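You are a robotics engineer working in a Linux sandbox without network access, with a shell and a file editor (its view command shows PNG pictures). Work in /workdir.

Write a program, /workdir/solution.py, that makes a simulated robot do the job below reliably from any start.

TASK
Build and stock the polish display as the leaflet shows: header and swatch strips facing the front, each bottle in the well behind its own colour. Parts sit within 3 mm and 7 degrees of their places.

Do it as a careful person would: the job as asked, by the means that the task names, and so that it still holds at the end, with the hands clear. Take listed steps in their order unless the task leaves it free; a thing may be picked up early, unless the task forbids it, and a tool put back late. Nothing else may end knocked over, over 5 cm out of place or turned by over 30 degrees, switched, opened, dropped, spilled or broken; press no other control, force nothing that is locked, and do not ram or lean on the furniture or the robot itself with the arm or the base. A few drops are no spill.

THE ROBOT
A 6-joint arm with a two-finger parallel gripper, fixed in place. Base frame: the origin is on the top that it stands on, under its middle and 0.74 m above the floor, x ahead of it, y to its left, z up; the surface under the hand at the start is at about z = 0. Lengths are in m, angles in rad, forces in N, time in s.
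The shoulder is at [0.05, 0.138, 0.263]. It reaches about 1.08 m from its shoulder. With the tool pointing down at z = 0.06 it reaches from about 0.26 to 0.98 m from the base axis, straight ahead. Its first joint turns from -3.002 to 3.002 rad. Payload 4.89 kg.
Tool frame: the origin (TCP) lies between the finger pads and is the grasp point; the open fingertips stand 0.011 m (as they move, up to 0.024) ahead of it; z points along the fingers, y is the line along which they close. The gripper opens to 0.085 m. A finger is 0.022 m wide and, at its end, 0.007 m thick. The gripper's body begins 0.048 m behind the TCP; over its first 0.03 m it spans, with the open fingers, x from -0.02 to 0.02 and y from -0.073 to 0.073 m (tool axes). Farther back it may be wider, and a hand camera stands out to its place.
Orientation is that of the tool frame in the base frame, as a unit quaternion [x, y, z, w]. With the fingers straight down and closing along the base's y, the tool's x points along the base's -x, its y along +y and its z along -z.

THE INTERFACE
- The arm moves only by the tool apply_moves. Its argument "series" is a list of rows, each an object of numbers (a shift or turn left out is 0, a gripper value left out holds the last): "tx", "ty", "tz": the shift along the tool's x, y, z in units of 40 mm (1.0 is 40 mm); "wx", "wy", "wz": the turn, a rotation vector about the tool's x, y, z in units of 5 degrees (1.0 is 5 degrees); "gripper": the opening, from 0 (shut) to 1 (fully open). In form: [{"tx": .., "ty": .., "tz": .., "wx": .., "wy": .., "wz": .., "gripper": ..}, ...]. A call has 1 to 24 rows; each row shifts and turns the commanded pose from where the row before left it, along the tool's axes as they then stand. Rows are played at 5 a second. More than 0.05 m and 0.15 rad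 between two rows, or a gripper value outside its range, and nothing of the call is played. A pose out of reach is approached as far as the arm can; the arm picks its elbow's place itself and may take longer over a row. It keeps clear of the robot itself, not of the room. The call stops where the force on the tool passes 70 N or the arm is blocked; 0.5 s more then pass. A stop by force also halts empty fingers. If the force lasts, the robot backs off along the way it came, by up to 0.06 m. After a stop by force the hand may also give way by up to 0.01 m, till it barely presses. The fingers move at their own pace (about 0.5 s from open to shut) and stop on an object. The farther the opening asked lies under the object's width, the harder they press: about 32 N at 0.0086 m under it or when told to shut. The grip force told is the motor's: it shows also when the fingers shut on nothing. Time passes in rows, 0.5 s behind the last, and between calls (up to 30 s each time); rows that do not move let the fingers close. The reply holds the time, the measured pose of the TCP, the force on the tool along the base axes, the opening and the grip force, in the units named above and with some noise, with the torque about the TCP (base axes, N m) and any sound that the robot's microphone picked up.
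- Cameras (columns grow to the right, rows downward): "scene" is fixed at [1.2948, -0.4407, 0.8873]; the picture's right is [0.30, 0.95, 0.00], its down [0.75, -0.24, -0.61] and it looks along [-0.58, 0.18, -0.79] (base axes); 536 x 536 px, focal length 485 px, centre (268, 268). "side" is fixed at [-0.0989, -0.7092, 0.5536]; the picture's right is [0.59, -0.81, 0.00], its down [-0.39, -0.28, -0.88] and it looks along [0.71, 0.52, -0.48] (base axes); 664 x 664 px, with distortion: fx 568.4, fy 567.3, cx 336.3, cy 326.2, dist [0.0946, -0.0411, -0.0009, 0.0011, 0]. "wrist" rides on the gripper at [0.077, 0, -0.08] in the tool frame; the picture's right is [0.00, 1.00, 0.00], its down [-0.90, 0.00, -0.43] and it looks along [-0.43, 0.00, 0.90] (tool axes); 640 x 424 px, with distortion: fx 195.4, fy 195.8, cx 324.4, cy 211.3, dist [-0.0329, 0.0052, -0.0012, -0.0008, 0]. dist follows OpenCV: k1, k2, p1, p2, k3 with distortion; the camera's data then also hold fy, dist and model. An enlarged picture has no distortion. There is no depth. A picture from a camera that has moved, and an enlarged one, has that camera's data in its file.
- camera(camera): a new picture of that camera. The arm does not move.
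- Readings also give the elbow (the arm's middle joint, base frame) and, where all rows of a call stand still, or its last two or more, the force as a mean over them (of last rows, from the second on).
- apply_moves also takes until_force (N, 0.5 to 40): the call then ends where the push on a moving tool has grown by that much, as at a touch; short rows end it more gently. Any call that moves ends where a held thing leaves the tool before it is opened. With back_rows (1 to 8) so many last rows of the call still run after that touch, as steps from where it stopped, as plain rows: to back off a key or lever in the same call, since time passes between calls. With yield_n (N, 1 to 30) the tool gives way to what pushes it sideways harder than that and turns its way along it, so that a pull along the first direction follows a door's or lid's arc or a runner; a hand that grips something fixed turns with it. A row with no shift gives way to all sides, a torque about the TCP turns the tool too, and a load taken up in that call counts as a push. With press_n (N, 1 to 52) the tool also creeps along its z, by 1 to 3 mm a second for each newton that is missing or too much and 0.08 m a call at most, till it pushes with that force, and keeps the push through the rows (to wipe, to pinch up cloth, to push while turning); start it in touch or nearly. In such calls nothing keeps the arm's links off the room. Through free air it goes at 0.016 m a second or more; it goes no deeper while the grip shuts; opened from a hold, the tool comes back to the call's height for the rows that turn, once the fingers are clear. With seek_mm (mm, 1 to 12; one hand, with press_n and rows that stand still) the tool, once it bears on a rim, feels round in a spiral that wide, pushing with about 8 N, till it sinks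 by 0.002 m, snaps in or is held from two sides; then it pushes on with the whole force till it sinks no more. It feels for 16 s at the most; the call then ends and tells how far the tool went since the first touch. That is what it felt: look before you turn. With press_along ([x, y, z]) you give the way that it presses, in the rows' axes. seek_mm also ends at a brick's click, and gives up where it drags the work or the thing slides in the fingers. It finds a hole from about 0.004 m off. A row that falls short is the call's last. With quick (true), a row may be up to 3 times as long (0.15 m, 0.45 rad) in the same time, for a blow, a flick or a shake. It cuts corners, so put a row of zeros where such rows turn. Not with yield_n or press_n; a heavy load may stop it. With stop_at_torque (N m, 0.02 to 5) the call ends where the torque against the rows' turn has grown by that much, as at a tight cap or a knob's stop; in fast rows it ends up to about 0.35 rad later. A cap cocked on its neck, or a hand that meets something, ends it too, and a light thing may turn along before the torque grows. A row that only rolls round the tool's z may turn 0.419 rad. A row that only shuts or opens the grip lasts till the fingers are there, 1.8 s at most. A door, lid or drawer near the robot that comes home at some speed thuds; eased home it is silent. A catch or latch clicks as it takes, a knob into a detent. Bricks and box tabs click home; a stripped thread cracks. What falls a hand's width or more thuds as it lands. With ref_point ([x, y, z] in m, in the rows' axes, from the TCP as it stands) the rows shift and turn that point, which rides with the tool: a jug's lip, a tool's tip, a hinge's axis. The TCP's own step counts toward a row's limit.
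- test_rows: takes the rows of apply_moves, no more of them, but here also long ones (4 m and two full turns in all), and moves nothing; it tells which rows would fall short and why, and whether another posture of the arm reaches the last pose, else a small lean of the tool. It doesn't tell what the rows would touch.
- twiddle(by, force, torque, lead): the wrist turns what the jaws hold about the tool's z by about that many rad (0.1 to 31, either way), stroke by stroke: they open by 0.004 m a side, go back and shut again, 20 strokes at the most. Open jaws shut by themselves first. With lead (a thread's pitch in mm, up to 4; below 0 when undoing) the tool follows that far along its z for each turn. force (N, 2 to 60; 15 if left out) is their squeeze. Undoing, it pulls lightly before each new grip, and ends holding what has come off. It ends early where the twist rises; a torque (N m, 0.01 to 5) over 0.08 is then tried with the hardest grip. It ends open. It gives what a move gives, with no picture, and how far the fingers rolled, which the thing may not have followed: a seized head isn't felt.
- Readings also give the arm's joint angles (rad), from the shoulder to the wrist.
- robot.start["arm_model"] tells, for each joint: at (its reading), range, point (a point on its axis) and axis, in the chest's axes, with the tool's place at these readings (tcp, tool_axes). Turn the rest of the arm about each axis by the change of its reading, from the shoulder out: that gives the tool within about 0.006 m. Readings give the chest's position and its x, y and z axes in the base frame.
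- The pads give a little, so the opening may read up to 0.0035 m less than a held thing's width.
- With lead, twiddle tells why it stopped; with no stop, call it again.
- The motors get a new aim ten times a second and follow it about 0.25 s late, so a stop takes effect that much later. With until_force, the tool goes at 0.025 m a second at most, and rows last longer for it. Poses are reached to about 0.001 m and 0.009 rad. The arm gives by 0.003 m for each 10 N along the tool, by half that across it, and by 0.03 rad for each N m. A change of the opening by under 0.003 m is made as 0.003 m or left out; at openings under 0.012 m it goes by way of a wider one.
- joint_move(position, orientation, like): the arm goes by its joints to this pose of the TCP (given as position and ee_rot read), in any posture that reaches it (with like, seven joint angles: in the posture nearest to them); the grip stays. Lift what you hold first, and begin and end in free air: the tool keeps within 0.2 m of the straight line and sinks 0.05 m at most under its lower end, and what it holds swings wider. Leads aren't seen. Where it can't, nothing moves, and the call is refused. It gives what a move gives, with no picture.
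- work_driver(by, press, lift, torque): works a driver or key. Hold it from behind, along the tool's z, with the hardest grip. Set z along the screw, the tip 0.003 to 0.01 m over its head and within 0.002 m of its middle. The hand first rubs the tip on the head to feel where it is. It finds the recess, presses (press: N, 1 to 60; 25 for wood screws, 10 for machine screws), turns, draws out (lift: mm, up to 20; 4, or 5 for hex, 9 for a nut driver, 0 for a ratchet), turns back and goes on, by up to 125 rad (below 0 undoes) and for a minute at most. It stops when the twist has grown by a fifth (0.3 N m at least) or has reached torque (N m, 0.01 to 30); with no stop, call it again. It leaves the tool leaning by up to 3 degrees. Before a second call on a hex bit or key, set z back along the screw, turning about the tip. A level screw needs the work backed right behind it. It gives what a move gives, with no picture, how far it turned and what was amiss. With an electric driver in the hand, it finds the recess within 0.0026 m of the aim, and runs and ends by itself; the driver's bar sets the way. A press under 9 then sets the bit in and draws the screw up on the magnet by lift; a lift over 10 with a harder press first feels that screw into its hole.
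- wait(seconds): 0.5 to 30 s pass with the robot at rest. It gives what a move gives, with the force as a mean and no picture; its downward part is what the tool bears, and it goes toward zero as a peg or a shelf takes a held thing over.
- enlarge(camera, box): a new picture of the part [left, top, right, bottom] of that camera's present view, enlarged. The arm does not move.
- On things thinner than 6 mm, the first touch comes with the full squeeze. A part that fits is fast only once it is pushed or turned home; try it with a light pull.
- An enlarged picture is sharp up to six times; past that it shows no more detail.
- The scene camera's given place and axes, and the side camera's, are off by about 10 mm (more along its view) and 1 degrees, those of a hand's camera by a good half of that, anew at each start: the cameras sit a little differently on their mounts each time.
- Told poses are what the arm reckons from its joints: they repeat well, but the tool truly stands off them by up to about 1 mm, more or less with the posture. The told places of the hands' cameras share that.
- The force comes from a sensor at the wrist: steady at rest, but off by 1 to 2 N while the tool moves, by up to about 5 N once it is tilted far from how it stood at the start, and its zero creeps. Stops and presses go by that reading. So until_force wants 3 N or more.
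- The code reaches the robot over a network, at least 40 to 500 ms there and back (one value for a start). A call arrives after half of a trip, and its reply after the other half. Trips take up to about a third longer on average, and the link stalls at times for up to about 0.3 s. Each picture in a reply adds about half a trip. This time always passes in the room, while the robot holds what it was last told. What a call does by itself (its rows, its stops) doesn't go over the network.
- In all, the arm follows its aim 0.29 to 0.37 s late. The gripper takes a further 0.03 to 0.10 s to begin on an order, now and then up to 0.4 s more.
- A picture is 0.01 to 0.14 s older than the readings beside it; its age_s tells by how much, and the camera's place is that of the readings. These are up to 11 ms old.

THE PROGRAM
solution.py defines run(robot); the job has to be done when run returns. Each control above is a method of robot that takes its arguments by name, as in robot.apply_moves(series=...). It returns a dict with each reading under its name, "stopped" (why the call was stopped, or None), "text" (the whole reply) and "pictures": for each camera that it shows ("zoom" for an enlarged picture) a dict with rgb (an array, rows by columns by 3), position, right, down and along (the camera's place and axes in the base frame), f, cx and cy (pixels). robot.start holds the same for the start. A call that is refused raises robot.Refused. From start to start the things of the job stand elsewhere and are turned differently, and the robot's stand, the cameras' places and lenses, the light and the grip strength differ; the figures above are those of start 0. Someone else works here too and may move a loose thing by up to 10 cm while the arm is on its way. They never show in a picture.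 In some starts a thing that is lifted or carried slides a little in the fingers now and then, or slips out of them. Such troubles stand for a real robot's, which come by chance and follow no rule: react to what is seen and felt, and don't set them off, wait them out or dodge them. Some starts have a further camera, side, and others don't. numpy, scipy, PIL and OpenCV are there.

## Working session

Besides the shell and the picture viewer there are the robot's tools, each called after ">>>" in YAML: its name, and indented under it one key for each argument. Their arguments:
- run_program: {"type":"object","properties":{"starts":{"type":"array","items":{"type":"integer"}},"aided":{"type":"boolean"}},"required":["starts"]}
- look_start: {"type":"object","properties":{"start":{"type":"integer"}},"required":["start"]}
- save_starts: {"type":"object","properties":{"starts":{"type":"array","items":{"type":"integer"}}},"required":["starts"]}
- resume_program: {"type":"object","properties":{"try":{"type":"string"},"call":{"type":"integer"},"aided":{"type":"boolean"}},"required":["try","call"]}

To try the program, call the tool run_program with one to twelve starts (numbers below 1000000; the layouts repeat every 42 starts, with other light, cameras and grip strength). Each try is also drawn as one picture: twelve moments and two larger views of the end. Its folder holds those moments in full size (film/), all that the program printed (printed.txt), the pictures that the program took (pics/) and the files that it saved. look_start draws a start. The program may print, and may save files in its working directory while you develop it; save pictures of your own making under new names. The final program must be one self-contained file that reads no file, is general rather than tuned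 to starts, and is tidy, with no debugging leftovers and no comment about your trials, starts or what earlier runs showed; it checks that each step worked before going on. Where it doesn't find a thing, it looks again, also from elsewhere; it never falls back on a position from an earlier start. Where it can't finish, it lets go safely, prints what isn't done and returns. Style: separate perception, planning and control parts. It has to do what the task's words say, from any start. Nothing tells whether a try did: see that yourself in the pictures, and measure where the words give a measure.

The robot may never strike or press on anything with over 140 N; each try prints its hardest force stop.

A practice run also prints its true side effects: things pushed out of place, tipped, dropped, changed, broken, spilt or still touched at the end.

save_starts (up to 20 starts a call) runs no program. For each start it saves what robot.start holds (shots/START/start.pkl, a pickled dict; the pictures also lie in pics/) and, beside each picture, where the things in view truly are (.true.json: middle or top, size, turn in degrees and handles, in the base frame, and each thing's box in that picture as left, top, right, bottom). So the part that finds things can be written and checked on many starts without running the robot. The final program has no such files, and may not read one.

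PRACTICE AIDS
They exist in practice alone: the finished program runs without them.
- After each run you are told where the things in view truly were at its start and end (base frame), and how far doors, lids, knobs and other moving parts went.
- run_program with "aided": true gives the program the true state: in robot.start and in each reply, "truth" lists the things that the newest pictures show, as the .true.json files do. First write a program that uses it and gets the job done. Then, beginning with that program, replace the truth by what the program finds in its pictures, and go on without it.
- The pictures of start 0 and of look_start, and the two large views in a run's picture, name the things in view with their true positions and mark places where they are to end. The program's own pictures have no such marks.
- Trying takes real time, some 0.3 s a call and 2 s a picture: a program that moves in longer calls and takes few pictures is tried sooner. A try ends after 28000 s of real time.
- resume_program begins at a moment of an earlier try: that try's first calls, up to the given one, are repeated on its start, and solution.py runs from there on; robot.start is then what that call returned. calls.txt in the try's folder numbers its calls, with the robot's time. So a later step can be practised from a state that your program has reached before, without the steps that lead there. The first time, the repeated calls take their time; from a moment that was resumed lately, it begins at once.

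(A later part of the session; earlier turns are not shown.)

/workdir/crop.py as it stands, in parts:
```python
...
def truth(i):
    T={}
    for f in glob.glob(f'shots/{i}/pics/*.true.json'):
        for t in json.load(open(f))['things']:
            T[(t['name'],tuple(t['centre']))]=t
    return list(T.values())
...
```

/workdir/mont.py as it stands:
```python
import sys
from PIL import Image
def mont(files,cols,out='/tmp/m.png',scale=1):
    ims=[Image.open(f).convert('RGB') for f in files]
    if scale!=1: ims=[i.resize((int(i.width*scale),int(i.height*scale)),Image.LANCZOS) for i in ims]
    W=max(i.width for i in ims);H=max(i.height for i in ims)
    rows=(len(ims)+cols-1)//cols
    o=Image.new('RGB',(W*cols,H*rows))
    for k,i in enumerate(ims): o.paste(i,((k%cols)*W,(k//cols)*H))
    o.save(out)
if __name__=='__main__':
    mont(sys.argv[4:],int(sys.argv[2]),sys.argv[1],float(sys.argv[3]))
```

View /tmp/m0.png

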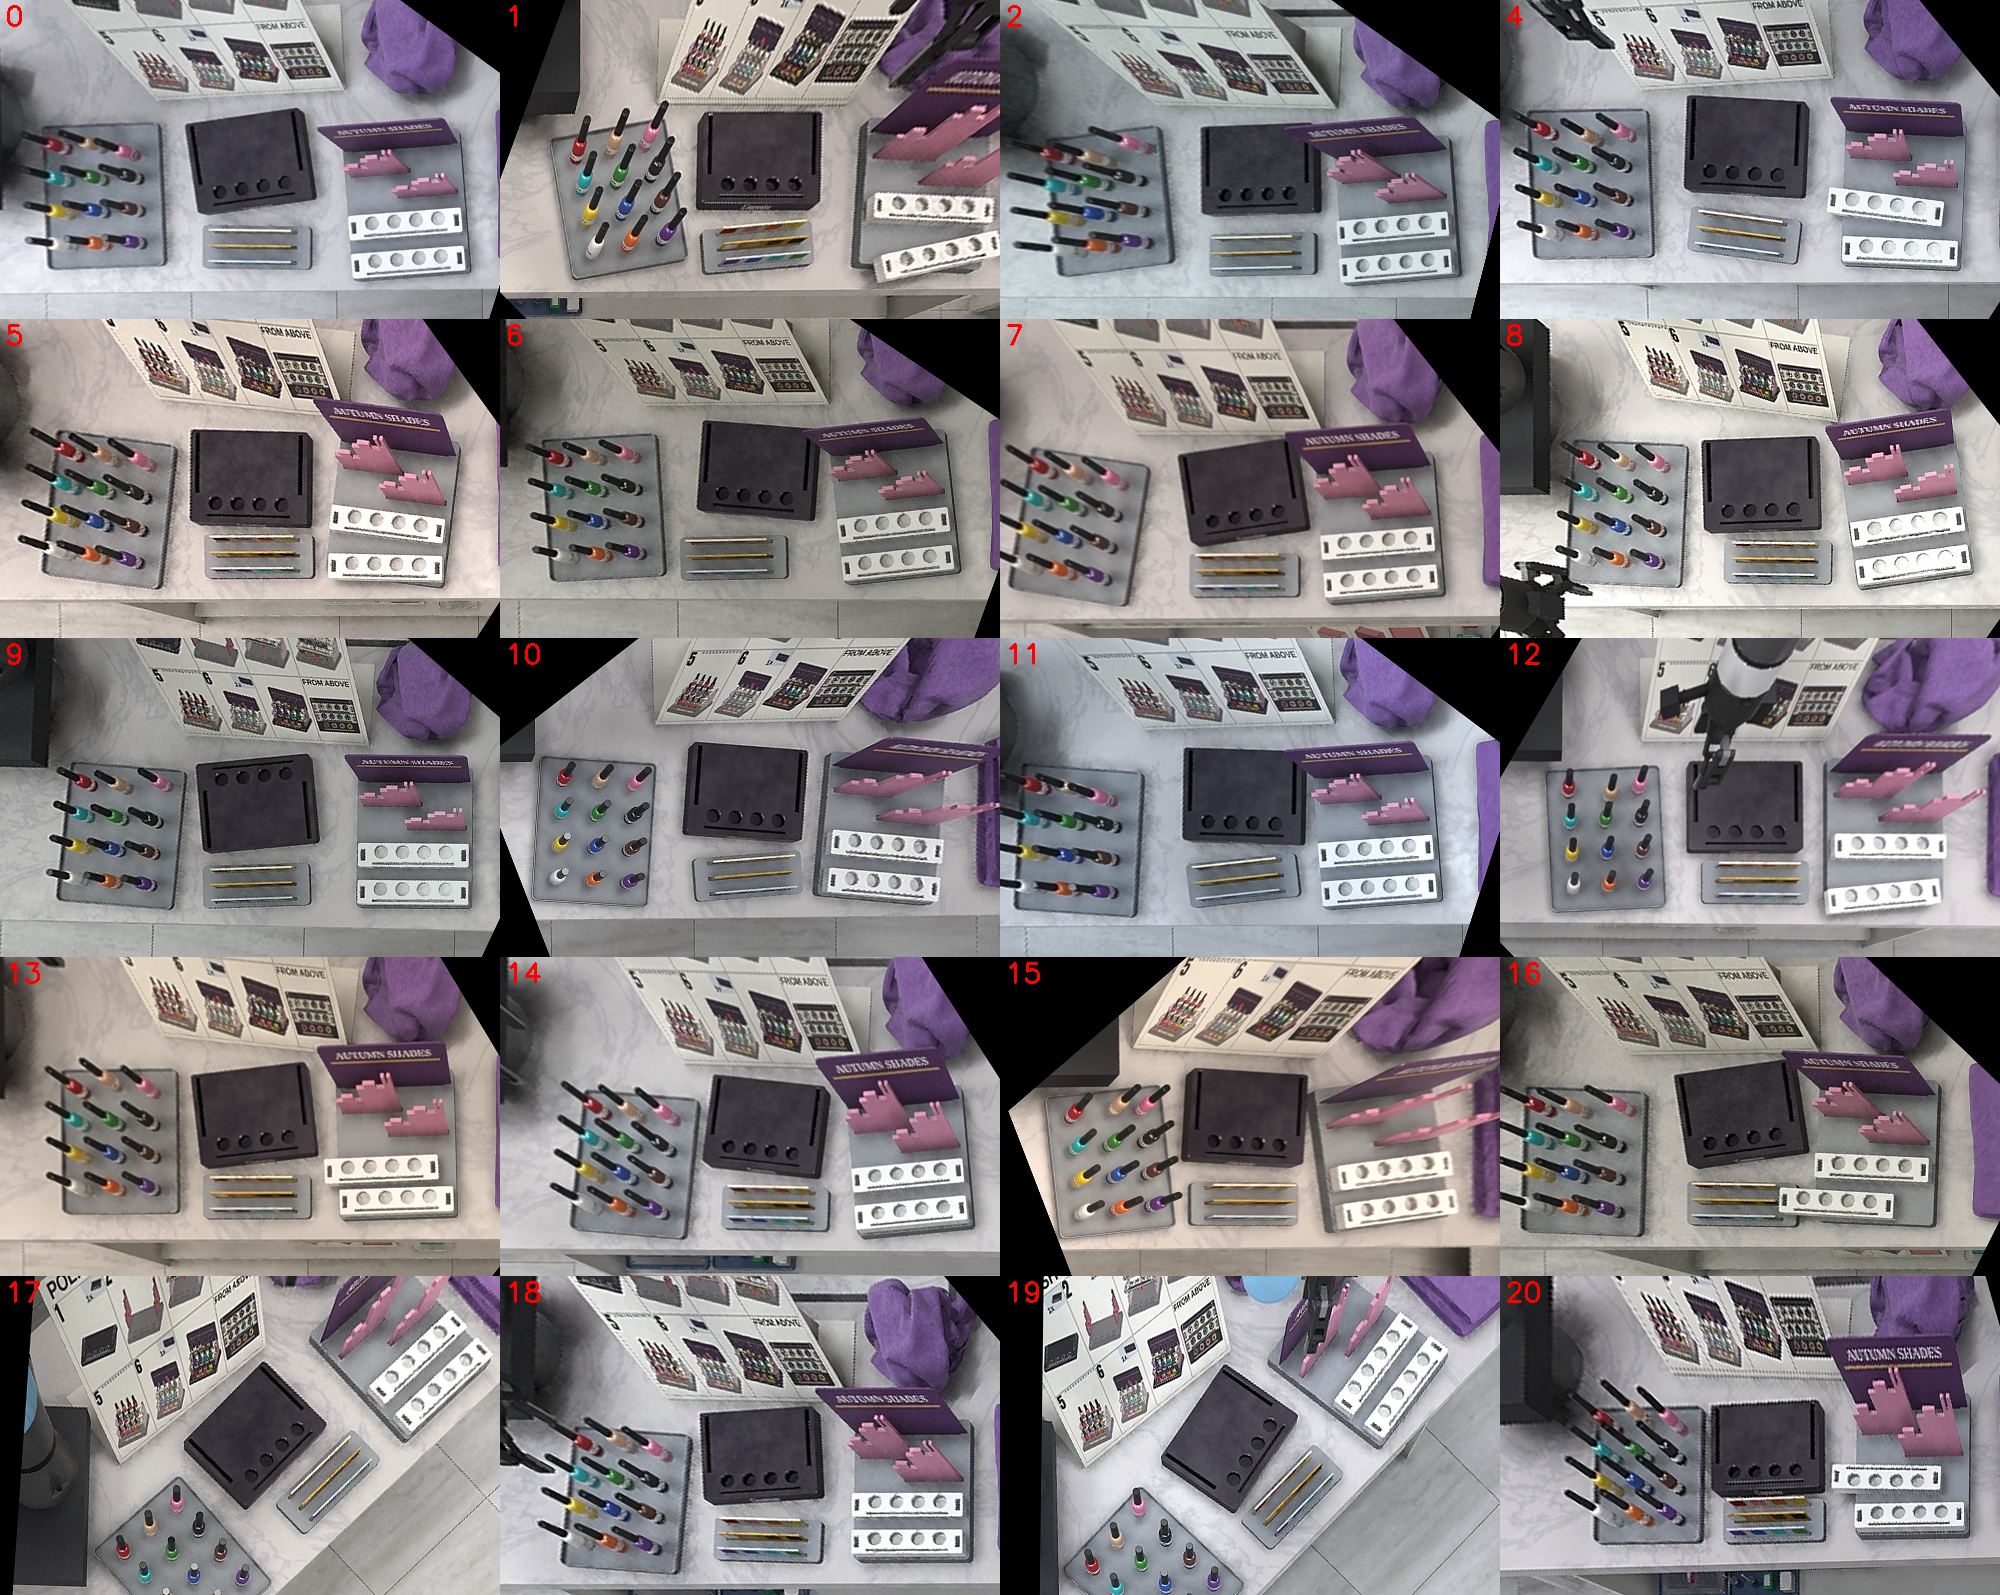

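View /tmp/m1.png

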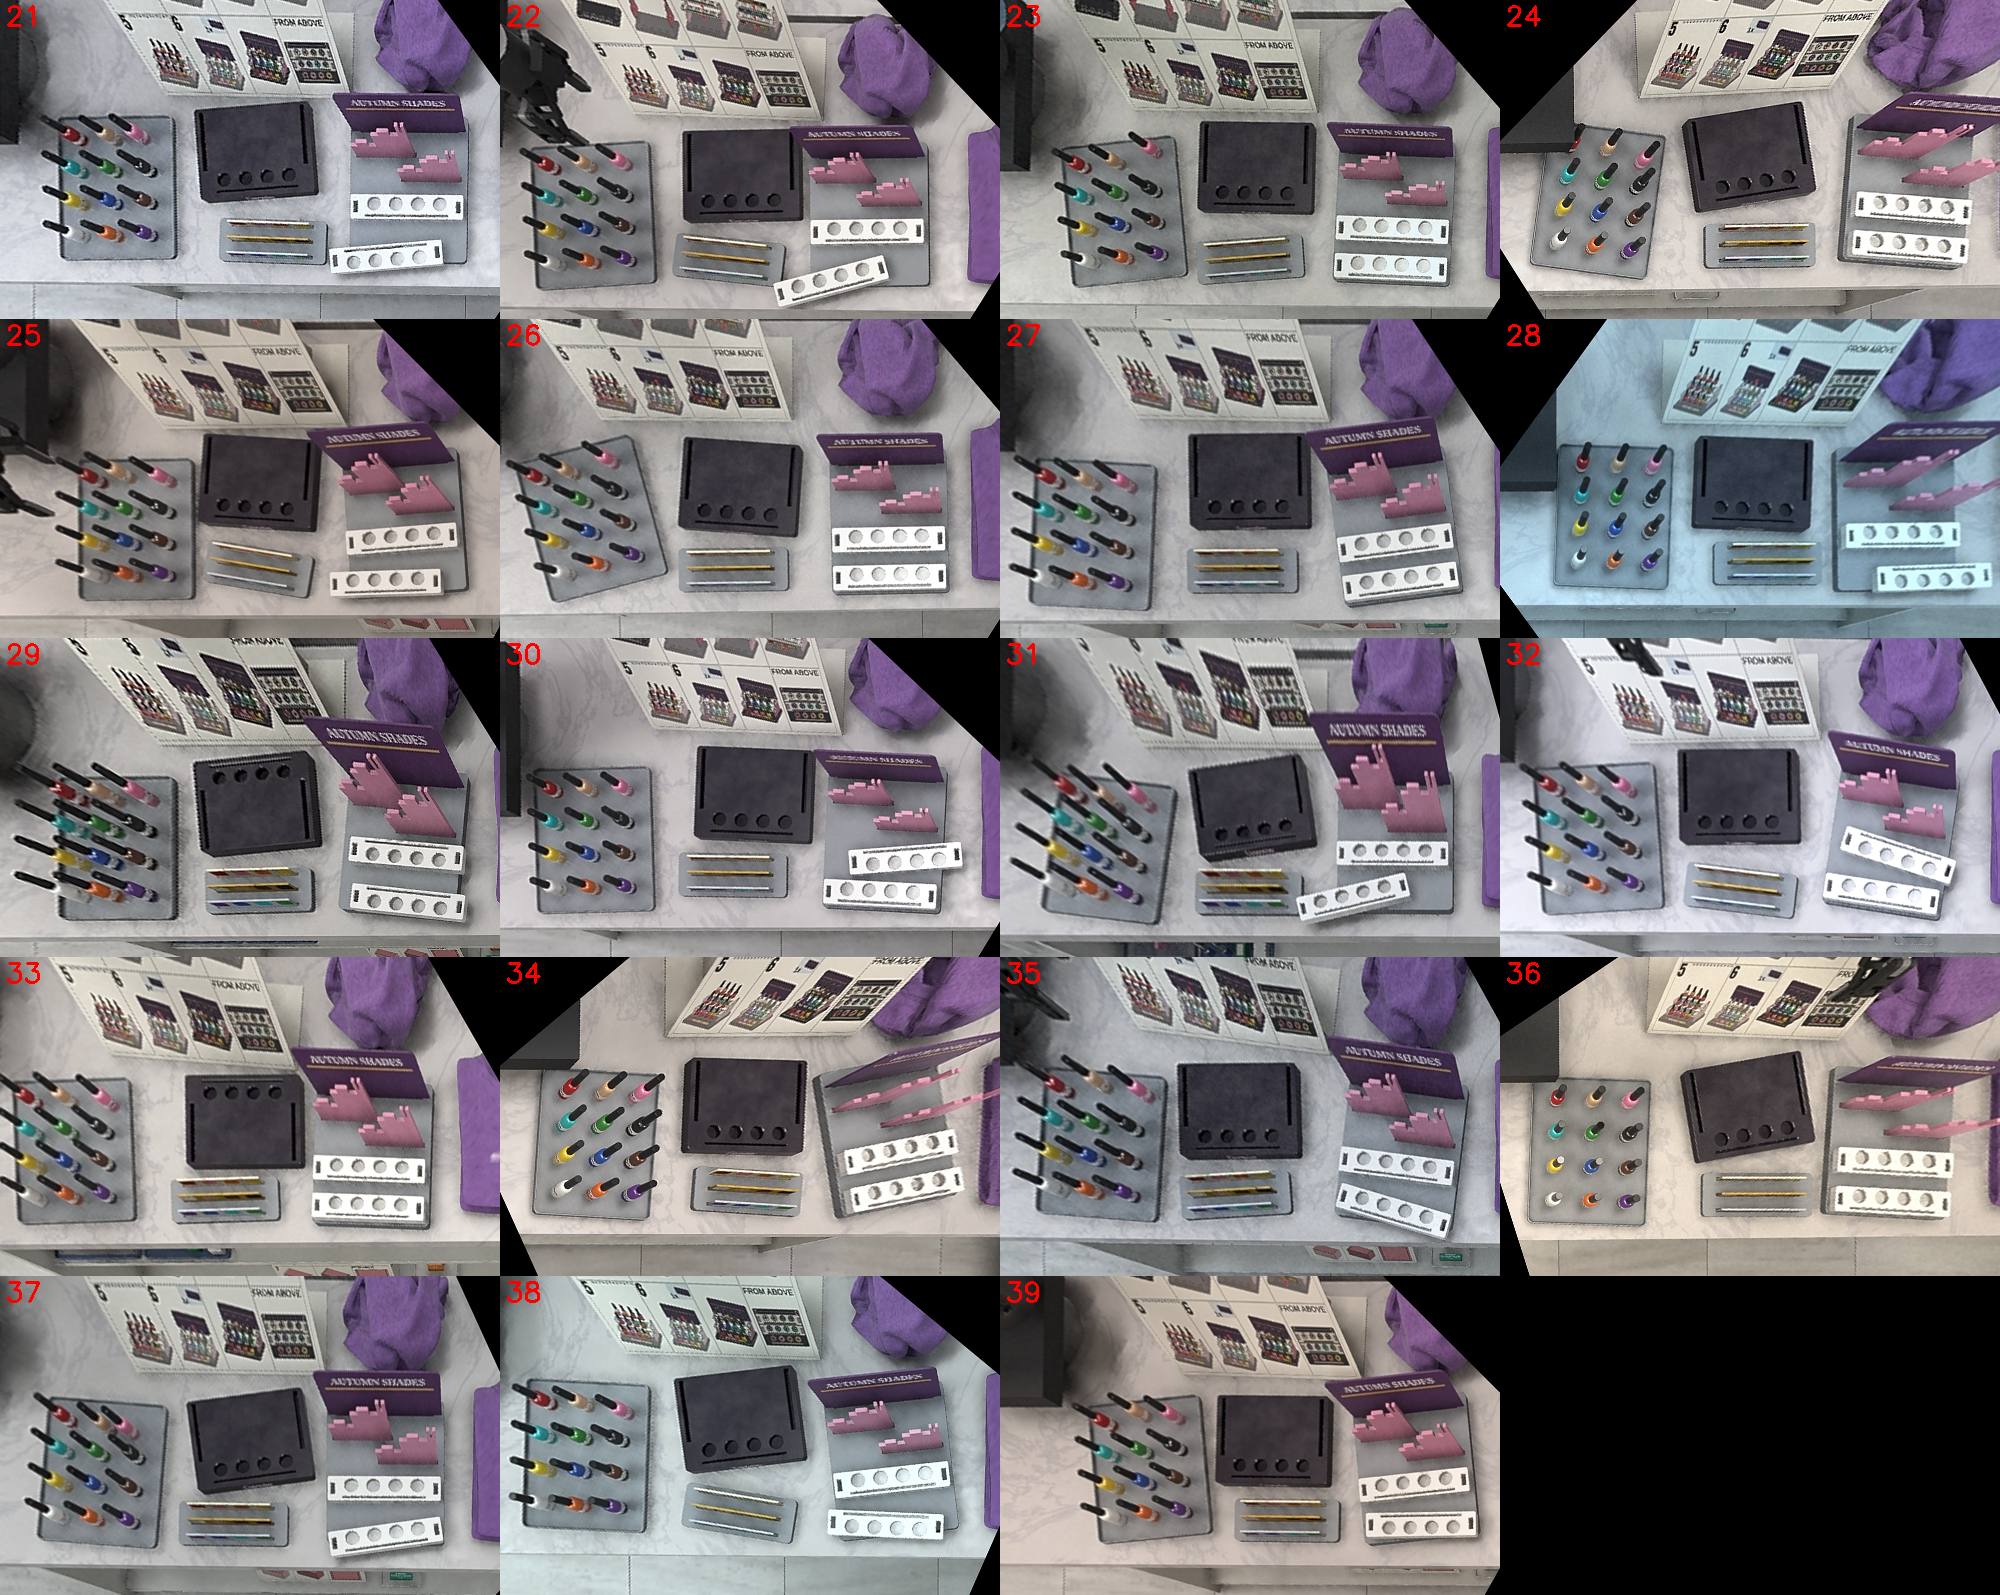

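>>> save_starts:
  starts: [42,45,51,59,84,87]

```text
shots/42: start.pkl, pics/000_scene.true.json, pics/000_wrist.true.json, pics/000_side.true.json
shots/45: start.pkl, pics/000_scene.true.json, pics/000_wrist.true.json, pics/000_side.true.json
shots/51: start.pkl, pics/000_scene.true.json, pics/000_wrist.true.json, pics/000_side.true.json
shots/59: start.pkl, pics/000_scene.true.json, pics/000_wrist.true.json, pics/000_side.true.json
shots/84: start.pkl, pics/000_scene.true.json, pics/000_wrist.true.json, pics/000_side.true.json
shots/87: start.pkl, pics/000_scene.true.json, pics/000_wrist.true.json, pics/000_side.true.json
```

>>> look_start:
  start: 9

```text
time_s: 0.0
position: [0.1936, -0.4889, 0.2569]
ee_rot: [0.0, 1.0, 0.0, 0.0]
ft_force: [0.0, 0.0, 0.0]
ft_torque: [0.0, 0.0, 0.0]
finger_gap: 0.0851
grasp_force: 0.1
joint angles: [-1.571, 0.105, 0.0, 1.963, 2.068, 1.571, -1.571]
elbow: [0.0672, -0.0441, 0.6859]
chest position: [-0.0001, 0.0001, 0.2631]
chest axes: [[1.0, 0.0, 0.0], [0.0, 1.0, 0.0], [0.0, 0.0, 1.0]]
pictures: runs/005_start9/pics/000_scene.png, runs/005_start9/pics/000_wrist.png, runs/005_start9/pics/000_side.png
```

```bash
cd /workdir; python3 - <<'E'
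from crop import *
for i in [0,42,84,45,87,9,51,17,59]:
    s=pickle.load(open(f'shots/{i}/start.pkl','rb'))
    print(i,s['position'],list(s['pictures']),[ (t['centre'][:2],t['yaw']) for t in truth(i) if 'bottle' not in t['name']], {k:v for k,v in s['pictures']['wrist'].items() if k in('f','cx','cy','dist')})
E
cat > solution.py <<'E'
import numpy as np, time, pickle
from scipy.spatial.transform import Rotation as Rot
def pose(r): return np.array(r['position']), Rot.from_quat(r['ee_rot']).as_matrix()
def tool(yaw,tilt=0):
    return Rot.from_euler('z',yaw,degrees=True).as_matrix()@np.diag([-1.,1,-1])@Rot.from_euler('y',tilt,degrees=True).as_matrix()
def goto(robot,st,p,R,**kw):
    p0,R0=pose(st)
    rv=Rot.from_matrix(R0.T@R).as_rotvec()
    n=int(max(1,np.ceil(np.linalg.norm(p-p0)/0.04),np.ceil(np.linalg.norm(rv)/0.14)))
    rows=[];Rc=R0
    for i in range(n):
        d=Rc.T@(p-p0)/n/0.04; w=np.degrees(rv/n)/5
        rows.append(dict(tx=d[0],ty=d[1],tz=d[2],wx=w[0],wy=w[1],wz=w[2]))
        Rc=Rc@Rot.from_rotvec(rv/n).as_matrix()
    for i in range(0,n,24):
        t=time.time()
        st=robot.apply_moves(series=rows[i:i+24],**kw)
        print('move',len(rows[i:i+24]),round(time.time()-t,2),list(st['pictures']),st['stopped'])
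    p1,R1=pose(st)
    print(' err',np.round((p1-p)*1000,2),np.round(np.degrees(Rot.from_matrix(R1@R.T).as_rotvec()),2),st['time_s'],st['joint angles'],st['ft_force'])
    return st
def run(robot):
    st=robot.start
    T={t['name']:t for t in st['truth']}
    b=np.array(T['display base']['centre'])
    st=goto(robot,st,np.array([0.58,-0.1,0.32]),tool(0))
    print(st['text'])
    print(robot.wait(seconds=0.5)['text'])
    st=goto(robot,st,b+[0.03,0,0.2],tool(8,0))
    for k in range(3):
        w=robot.wait(seconds=0.5);print(w['position'],w['ee_rot'])
    t=time.time();r=robot.camera(camera='wrist');print(time.time()-t,r['text'],list(r))
    t=time.time();r=robot.enlarge(camera='wrist',box=[220,40,430,240]);print(time.time()-t,r['text'],list(r),r['pictures']['zoom']['rgb'].shape)
    r=robot.enlarge(camera='wrist',box=[220,40,430,110]);print(r['pictures']['zoom']['rgb'].shape)
    r=robot.enlarge(camera='wrist',box=[200,230,450,424]);print(r['pictures']['zoom']['rgb'].shape)
    st=goto(robot,st,b+[0.0,0,0.2],tool(-80,0))
    st=goto(robot,st,b+[0.0,0,0.15],tool(-172,25))
    st=goto(robot,st,b+[0.0,0,0.15],tool(-172,-25))
    print(robot.test_rows(series=[dict(tz=20)]))
    st=robot.apply_moves(series=[dict(gripper=0)])
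    print(st['text'])
    r=robot.enlarge(camera='wrist',box=[260,230,390,330])
E
```

```text
0 [0.5812, 0.1707, 0.318] ['scene', 'wrist', 'side'] [([0.625, -0.099], 8.0), ([0.914, -0.127], 4.0), ([0.977, -0.327], 4.0), ([1.017, -0.174], 4.0), ([0.972, -0.244], 4.0), ([0.96, -0.071], 4.0), ([0.633, -0.254], -1.0), ([0.631, -0.322], -1.0)] {'f': 195.4, 'cx': 324.4, 'cy': 211.3, 'dist': array([-0.0329,  0.0052, -0.0012, -0.0008,  0.    ])}
42 [0.3689, -0.3411, 0.2541] ['scene', 'wrist', 'side'] [([0.625, -0.099], 8.0), ([0.914, -0.127], 4.0), ([0.977, -0.327], 4.0), ([1.017, -0.174], 4.0), ([0.972, -0.244], 4.0), ([0.96, -0.071], 4.0), ([0.633, -0.254], -1.0), ([0.631, -0.322], -1.0)] {'f': 195.4, 'cx': 324.4, 'cy': 211.3, 'dist': array([-0.0329,  0.0052, -0.0012, -0.0008,  0.    ])}
84 [0.4978, -0.3186, 0.315] ['scene', 'wrist', 'side'] [([0.625, -0.099], 8.0), ([0.914, -0.127], 4.0), ([0.977, -0.327], 4.0), ([1.017, -0.174], 4.0), ([0.972, -0.244], 4.0), ([0.96, -0.071], 4.0), ([0.633, -0.254], -1.0), ([0.631, -0.322], -1.0)] {'f': 195.4, 'cx': 324.4, 'cy': 211.3, 'dist': array([-0.0329,  0.0052, -0.0012, -0.0008,  0.    ])}
45 [0.3041, -0.437, 0.2607] ['scene', 'wrist', 'side'] [([0.669, -0.257], 178.0), ([0.908, -0.25], 0.0), ([0.973, -0.481], 2.0), ([1.008, -0.303], 0.0), ([1.002, -0.381], 2.0), ([0.958, -0.197], 0.0), ([0.604, -0.399], -2.0), ([0.602, -0.467], -2.0)] {'f': 195.4, 'cx': 324.4, 'cy': 211.3, 'dist': array([-0.0329,  0.0052, -0.0012, -0.0008,  0.    ])}
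87 [0.4328, -0.0107, 0.3213] ['scene', 'wrist', 'side'] [([0.669, -0.257], 178.0), ([0.908, -0.25], 0.0), ([0.973, -0.481], 2.0), ([1.008, -0.303], 0.0), ([1.002, -0.381], 2.0), ([0.958, -0.197], 0.0), ([0.604, -0.399], -2.0), ([0.602, -0.467], -2.0)] {'f': 195.4, 'cx': 324.4, 'cy': 211.3, 'dist': array([-0.0329,  0.0052, -0.0012, -0.0008,  0.    ])}
9 [0.1936, -0.4889, 0.2569] ['scene', 'wrist', 'side'] [([0.567, -0.26], -173.0), ([0.874, -0.254], 1.0), ([0.927, -0.457], 1.0), ([0.974, -0.306], 1.0), ([0.925, -0.374], 1.0), ([0.923, -0.201], 1.0), ([0.567, -0.411], 3.0), ([0.57, -0.479], 3.0)] {'f': 195.4, 'cx': 324.4, 'cy': 211.3, 'dist': array([-0.0329,  0.0052, -0.0012, -0.0008,  0.    ])}
51 [0.4771, -0.177, 0.3502] ['scene', 'wrist', 'side'] [([0.567, -0.26], -173.0), ([0.873, -0.255], 1.0), ([0.926, -0.457], 1.0), ([0.974, -0.306], 1.0), ([0.925, -0.374], 1.0), ([0.923, -0.201], 1.0), ([0.567, -0.411], 3.0), ([0.57, -0.479], 3.0)] {'f': 195.4, 'cx': 324.4, 'cy': 211.3, 'dist': array([-0.0329,  0.0052, -0.0012, -0.0008,  0.    ])}
17 [0.5119, 0.2634, 0.2686] ['scene', 'wrist', 'side'] [([0.502, 0.149], 47.0), ([0.732, 0.371], 45.0), ([0.91, 0.262], 45.0), ([0.84, 0.404], 45.0), ([0.852, 0.321], 45.0), ([0.73, 0.444], 45.0), ([0.645, 0.079], 46.0), ([0.694, 0.032], 46.0)] {'f': 195.4, 'cx': 324.4, 'cy': 211.3, 'dist': array([-0.0329,  0.0052, -0.0012, -0.0008,  0.    ])}
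59 [0.3414, 0.2726, 0.3237] ['scene', 'wrist', 'side'] [([0.502, 0.15], 47.0), ([0.731, 0.372], 45.0), ([0.91, 0.263], 45.0), ([0.84, 0.404], 45.0), ([0.852, 0.322], 45.0), ([0.73, 0.444], 45.0), ([0.645, 0.08], 46.0), ([0.694, 0.032], 46.0)] {'f': 195.4, 'cx': 324.4, 'cy': 211.3, 'dist': array([-0.0329,  0.0052, -0.0012, -0.0008,  0.    ])}
```

>>> run_program:
  starts: [0]
  aided: true

```text
start 0: the program ran to its end; ended at 20 s after 16 calls; force stops 0; side effects: none; picture: runs/006_start0/film.png
truly, at the start (base frame, m): display base middle [0.625, -0.099, 0.01], turned 8.0 degrees; stepped side middle [0.914, -0.127, 0.061], turned 4.0 degrees; display tier middle [0.977, -0.327, 0.023], turned 4.0 degrees; stepped side middle [1.017, -0.174, 0.061], turned 4.0 degrees; display tier middle [0.972, -0.244, 0.023], turned 4.0 degrees; header panel middle [0.96, -0.071, 0.065], turned 4.0 degrees; red lacquer bottle middle [0.212, -0.064, 0.042], turned 1.0 degrees; pink lacquer bottle middle [0.362, -0.079, 0.042], turned 131.0 degrees; orange lacquer bottle middle [0.296, -0.278, 0.042], turned 1.0 degrees; yellow lacquer bottle middle [0.216, -0.208, 0.042], turned 1.0 degrees; cream swatch strip middle [0.633, -0.254, 0.017], turned -1.0 degrees; purple lacquer bottle middle [0.374, -0.276, 0.042], turned 1.0 degrees; blue lacquer bottle middle [0.294, -0.206, 0.042], turned 1.0 degrees; teal lacquer bottle middle [0.214, -0.136, 0.042], turned 1.0 degrees; green lacquer bottle middle [0.292, -0.134, 0.042], turned 1.0 degrees; silver swatch strip middle [0.631, -0.322, 0.017], turned -1.0 degrees
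truly, at the end (base frame, m): display base middle [0.625, -0.099, 0.01], turned 8.0 degrees; stepped side middle [0.914, -0.127, 0.061], turned 4.0 degrees; display tier middle [0.977, -0.327, 0.023], turned 4.0 degrees; stepped side middle [1.017, -0.174, 0.061], turned 4.0 degrees; display tier middle [0.972, -0.244, 0.023], turned 4.0 degrees; header panel middle [0.96, -0.071, 0.065], turned 4.0 degrees; red lacquer bottle middle [0.212, -0.064, 0.042], turned 1.0 degrees; pink lacquer bottle middle [0.362, -0.079, 0.042], turned 131.0 degrees; orange lacquer bottle middle [0.296, -0.278, 0.042], turned 1.0 degrees; yellow lacquer bottle middle [0.216, -0.208, 0.042], turned 1.0 degrees; cream swatch strip middle [0.633, -0.254, 0.017], turned -1.0 degrees; purple lacquer bottle middle [0.374, -0.276, 0.042], turned 1.0 degrees; blue lacquer bottle middle [0.294, -0.206, 0.042], turned 1.0 degrees; teal lacquer bottle middle [0.214, -0.136, 0.042], turned 1.0 degrees; green lacquer bottle middle [0.292, -0.134, 0.042], turned 1.0 degrees; silver swatch strip middle [0.631, -0.322, 0.017], turned -1.0 degrees
': [0.246, 0.053, 0.014], 'yaw': 4.0, 'tilt': 0, 'foot_top_z': [0.016, 0.03]}, {'name': 'stepped side', 'centre': [1.017, -0.174, 0.061], 'size': [0.13, 0.008, 0.114], 'yaw': 4.0, 'tilt': 0, 'foot_top_z': [0.004, 0.118]}, {'name': 'display tier', 'centre': [0.972, -0.244, 0.023], 'size': [0.246, 0.053, 0.014], 'yaw': 4.0, 'tilt': 0, 'foot_top_z': [0.016, 0.03]}, {'name': 'header panel', 'centre': [0.96, -0.071, 0.065], 'size': [0.25, 0.004, 0.122], 'yaw': 4.0, 'tilt': 0, 'foot_top_z': [0.004, 0.126]}, {'name': 'red lacquer bottle', 'centre': [0.212, -0.064, 0.042], 'size': [0.027, 0.027, 0.076], 'yaw': 1.0, 'tilt': 0, 'foot_top_z': [0.004, 0.08]}, {'name': 'pink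 lacquer bottle', 'centre': [0.362, -0.079, 0.042], 'size': [0.027, 0.027, 0.076], 'yaw': 131.0, 'tilt': 0, 'foot_top_z': [0.004, 0.08]}, {'name': 'orange lacquer bottle', 'centre': [0.296, -0.278, 0.042], 'size': [0.027, 0.027, 0.076], 'yaw': 1.0, 'tilt': 0, 'foot_top_z': [0.004, 0.08]}, {'name': 'yellow lacquer bottle', 'centre': [0.216, -0.208, 0.042], 'size': [0.027, 0.027, 0.076], 'yaw': 1.0, 'tilt': 0, 'foot_top_z': [0.004, 0.08]}, {'name': 'cream swatch strip', 'centre': [0.633, -0.254, 0.017], 'size': [0.18, 0.004, 0.025], 'yaw': -1.0, 'tilt': 0, 'foot_top_z': [0.004, 0.029]}, {'name': 'purple lacquer bottle', 'centre': [0.374, -0.276, 0.042], 'size': [0.027, 0.027, 0.076], 'yaw': 1.0, 'tilt': 0, 'foot_top_z': [0.004, 0.08]}, {'name': 'blue lacquer bottle', 'centre': [0.294, -0.206, 0.042], 'size': [0.027, 0.027, 0.076], 'yaw': 1.0, 'tilt': 0, 'foot_top_z': [0.004, 0.08]}, {'name': 'teal lacquer bottle', 'centre': [0.214, -0.136, 0.042], 'size': [0.027, 0.027, 0.076], 'yaw': 1.0, 'tilt': 0, 'foot_top_z': [0.004, 0.08]}, {'name': 'green lacquer bottle', 'centre': [0.292, -0.134, 0.042], 'size': [0.027, 0.027, 0.076], 'yaw': 1.0, 'tilt': 0, 'foot_top_z': [0.004, 0.08]}, {'name': 'silver swatch strip', 'centre': [0.631, -0.322, 0.017], 'size': [0.18, 0.004, 0.025], 'yaw': -1.0, 'tilt': 0, 'foot_top_z': [0.004, 0.029]}], 'pictures': {}}
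time_s: 20.0
position: [0.625, -0.0986, 0.1599]
ee_rot: [0.974, 0.068, -0.217, 0.016]
ft_force: [1.7, 0.0, 1.4]
mean force: [1.59, -0.05, 1.36]
ft_torque: [0.04, 0.13, -0.02]
finger_gap: 0.0
grasp_force: 24.7
joint angles: [-0.326, 0.574, 0.0, 1.539, 1.716, 1.765, 2.716]
elbow: [0.2811, -0.067, 0.6199]
joints allow a turn about the tool's z of: [0.349, -5.76]
chest position: [0.0001, 0.0002, 0.2631]
chest axes: [[1.0, 0.0, 0.0], [0.0, 1.0, 0.0], [0.0, 0.0, 1.0]]
```

```bash
cd /workdir; cut -c1-330 runs/006_start0/printed.txt | head -70; ls runs/006_start0/pics | grep png; cat runs/006_start0/calls.txt | cut -c1-150; python3 mont.py /tmp/m.png 3 1 runs/005_start9/pics/000_scene.png $(ls runs/006_start0/pics/*{wrist,zoom}.png | sort | tail -n +2)
```

```text
move 7 1.22 [] None
 err [-0.7 -0.9 -0.3] [0.11 0.11 0.11] 2.3 [-0.449, 0.094, 0.0, 1.798, 1.892, 1.571, -0.449] [0.3, 0.7, 0.8]
time_s: 2.3
position: [0.5793, -0.1009, 0.3197]
ee_rot: [-0.001, 1.0, 0.001, -0.001]
ft_force: [0.3, 0.7, 0.8]
ft_torque: [-0.1, 0.04, 0.0]
finger_gap: 0.0852
grasp_force: 0.0
joint angles: [-0.449, 0.094, 0.0, 1.798, 1.892, 1.571, -0.449]
elbow: [0.0989, -0.0111, 0.6861]
joints allow a turn about the tool's z of: [3.491, -2.618]
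chest position: [0.0001, 0.0002, 0.2631]
chest axes: [[1.0, -0.0001, 0.0], [0.0001, 1.0, 0.0], [0.0, 0.0, 1.0]]
time_s: 3.5
position: [0.5793, -0.1004, 0.3198]
ee_rot: [0.0, 1.0, 0.0, 0.0]
ft_force: [0.2, 0.7, 0.7]
mean force: [0.28, 0.8, 0.76]
ft_torque: [-0.09, 0.03, 0.0]
finger_gap: 0.0852
grasp_force: 0.2
joint angles: [-0.447, 0.094, 0.0, 1.799, 1.892, 1.571, -0.447]
elbow: [0.0989, -0.0111, 0.6861]
chest position: [0.0001, 0.0002, 0.2631]
chest axes: [[1.0, 0.0, 0.0], [0.0, 1.0, 0.0], [0.0, 0.0, 1.0]]
move 4 0.79 [] None
 err [0.4 0.4 0.5] [-0.33 -0.14 -0.2 ] 5.1 [-0.386, 0.374, 0.0, 1.754, 2.129, 1.574, -0.524] [0.4, 0.1, 0.9]
[0.6552, -0.0987, 0.211] [-0.068, 0.998, -0.003, 0.002]
[0.6552, -0.0987, 0.2109] [-0.068, 0.998, -0.003, 0.002]
[0.6552, -0.0987, 0.2109] [-0.068, 0.998, -0.003, 0.002]
0.8097913265228271 taken ['stopped', 'text', 'taken', 'truth', 'pictures']
0.6678378582000732 2.06 times; it has an f, cx and cy of its own ['stopped', 'text', '2.06 times; it has an f, cx and cy of its own', 'truth', 'pictures'] (422, 640, 3)
(422, 640, 3)
(422, 640, 3)
move 11 1.7 [] None
 err [ 0.4 -0.4  0.4] [-0.07 -0.09 -0.02] 12.7 [-0.41, 0.311, 0.0, 1.841, 2.155, 1.571, 0.986] [-0.1, 0.2, 0.0]
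move 12 2.0 [] None
 err [-0.6  0.1  1. ] [0.21 0.12 0.04] 15.9 [-0.525, 0.326, 0.0, 2.194, 2.868, 1.304, 2.524] [0.7, -0.3, -0.4]
move 7 1.24 [] None
 err [0.  0.3 0.1] [-0.22  0.1   0.03] 18.2 [-0.326, 0.574, 0.0, 1.539, 1.716, 1.765, 2.716] [1.4, 0.2, 1.3]
{'stopped': None, 'text': 'would fall short: row 1 (row 1: joint 2 at its end (1 is at the shoulder); short by 0.056 m and 0.0 rad; no clear posture reaches the last pose from here)', 'would fall short': 'row 1 (row 1: joint 2 at its end (1 is at the shoulder); short by 0.056 m and 0.0 rad; no clear posture reaches the last pose
time_s: 20.0
position: [0.625, -0.0986, 0.1599]
ee_rot: [0.974, 0.068, -0.217, 0.016]
ft_force: [1.7, 0.0, 1.4]
mean force: [1.59, -0.05, 1.36]
ft_torque: [0.04, 0.13, -0.02]
finger_gap: 0.0
grasp_force: 24.7
joint angles: [-0.326, 0.574, 0.0, 1.539, 1.716, 1.765, 2.716]
elbow: [0.2811, -0.067, 0.6199]
joints allow a turn about the tool's z of: [0.349, -5.76]
chest position: [0.0001, 0.0002, 0.2631]
chest axes: [[1.0, 0.0, 0.0], [0.0, 1.0, 0.0], [0.0, 0.0, 1.0]]
000_scene.png
000_side.png
000_wrist.png
008_wrist.png
009_zoom.png
010_zoom.png
011_zoom.png
019_zoom.png
1 2.3 s apply_moves
2 3.5 s wait
3 5.1 s apply_moves
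4 6.3 s wait
5 7.4 s wait
6 8.6 s wait
7 8.8 s camera
8 9.1 s enlarge
9 9.3 s enlarge
10 9.6 s enlarge
11 12.7 s apply_moves
12 15.9 s apply_moves
13 18.2 s apply_moves
14 18.3 s test_rows
15 20.0 s apply_moves
16 20.1 s enlarge
```

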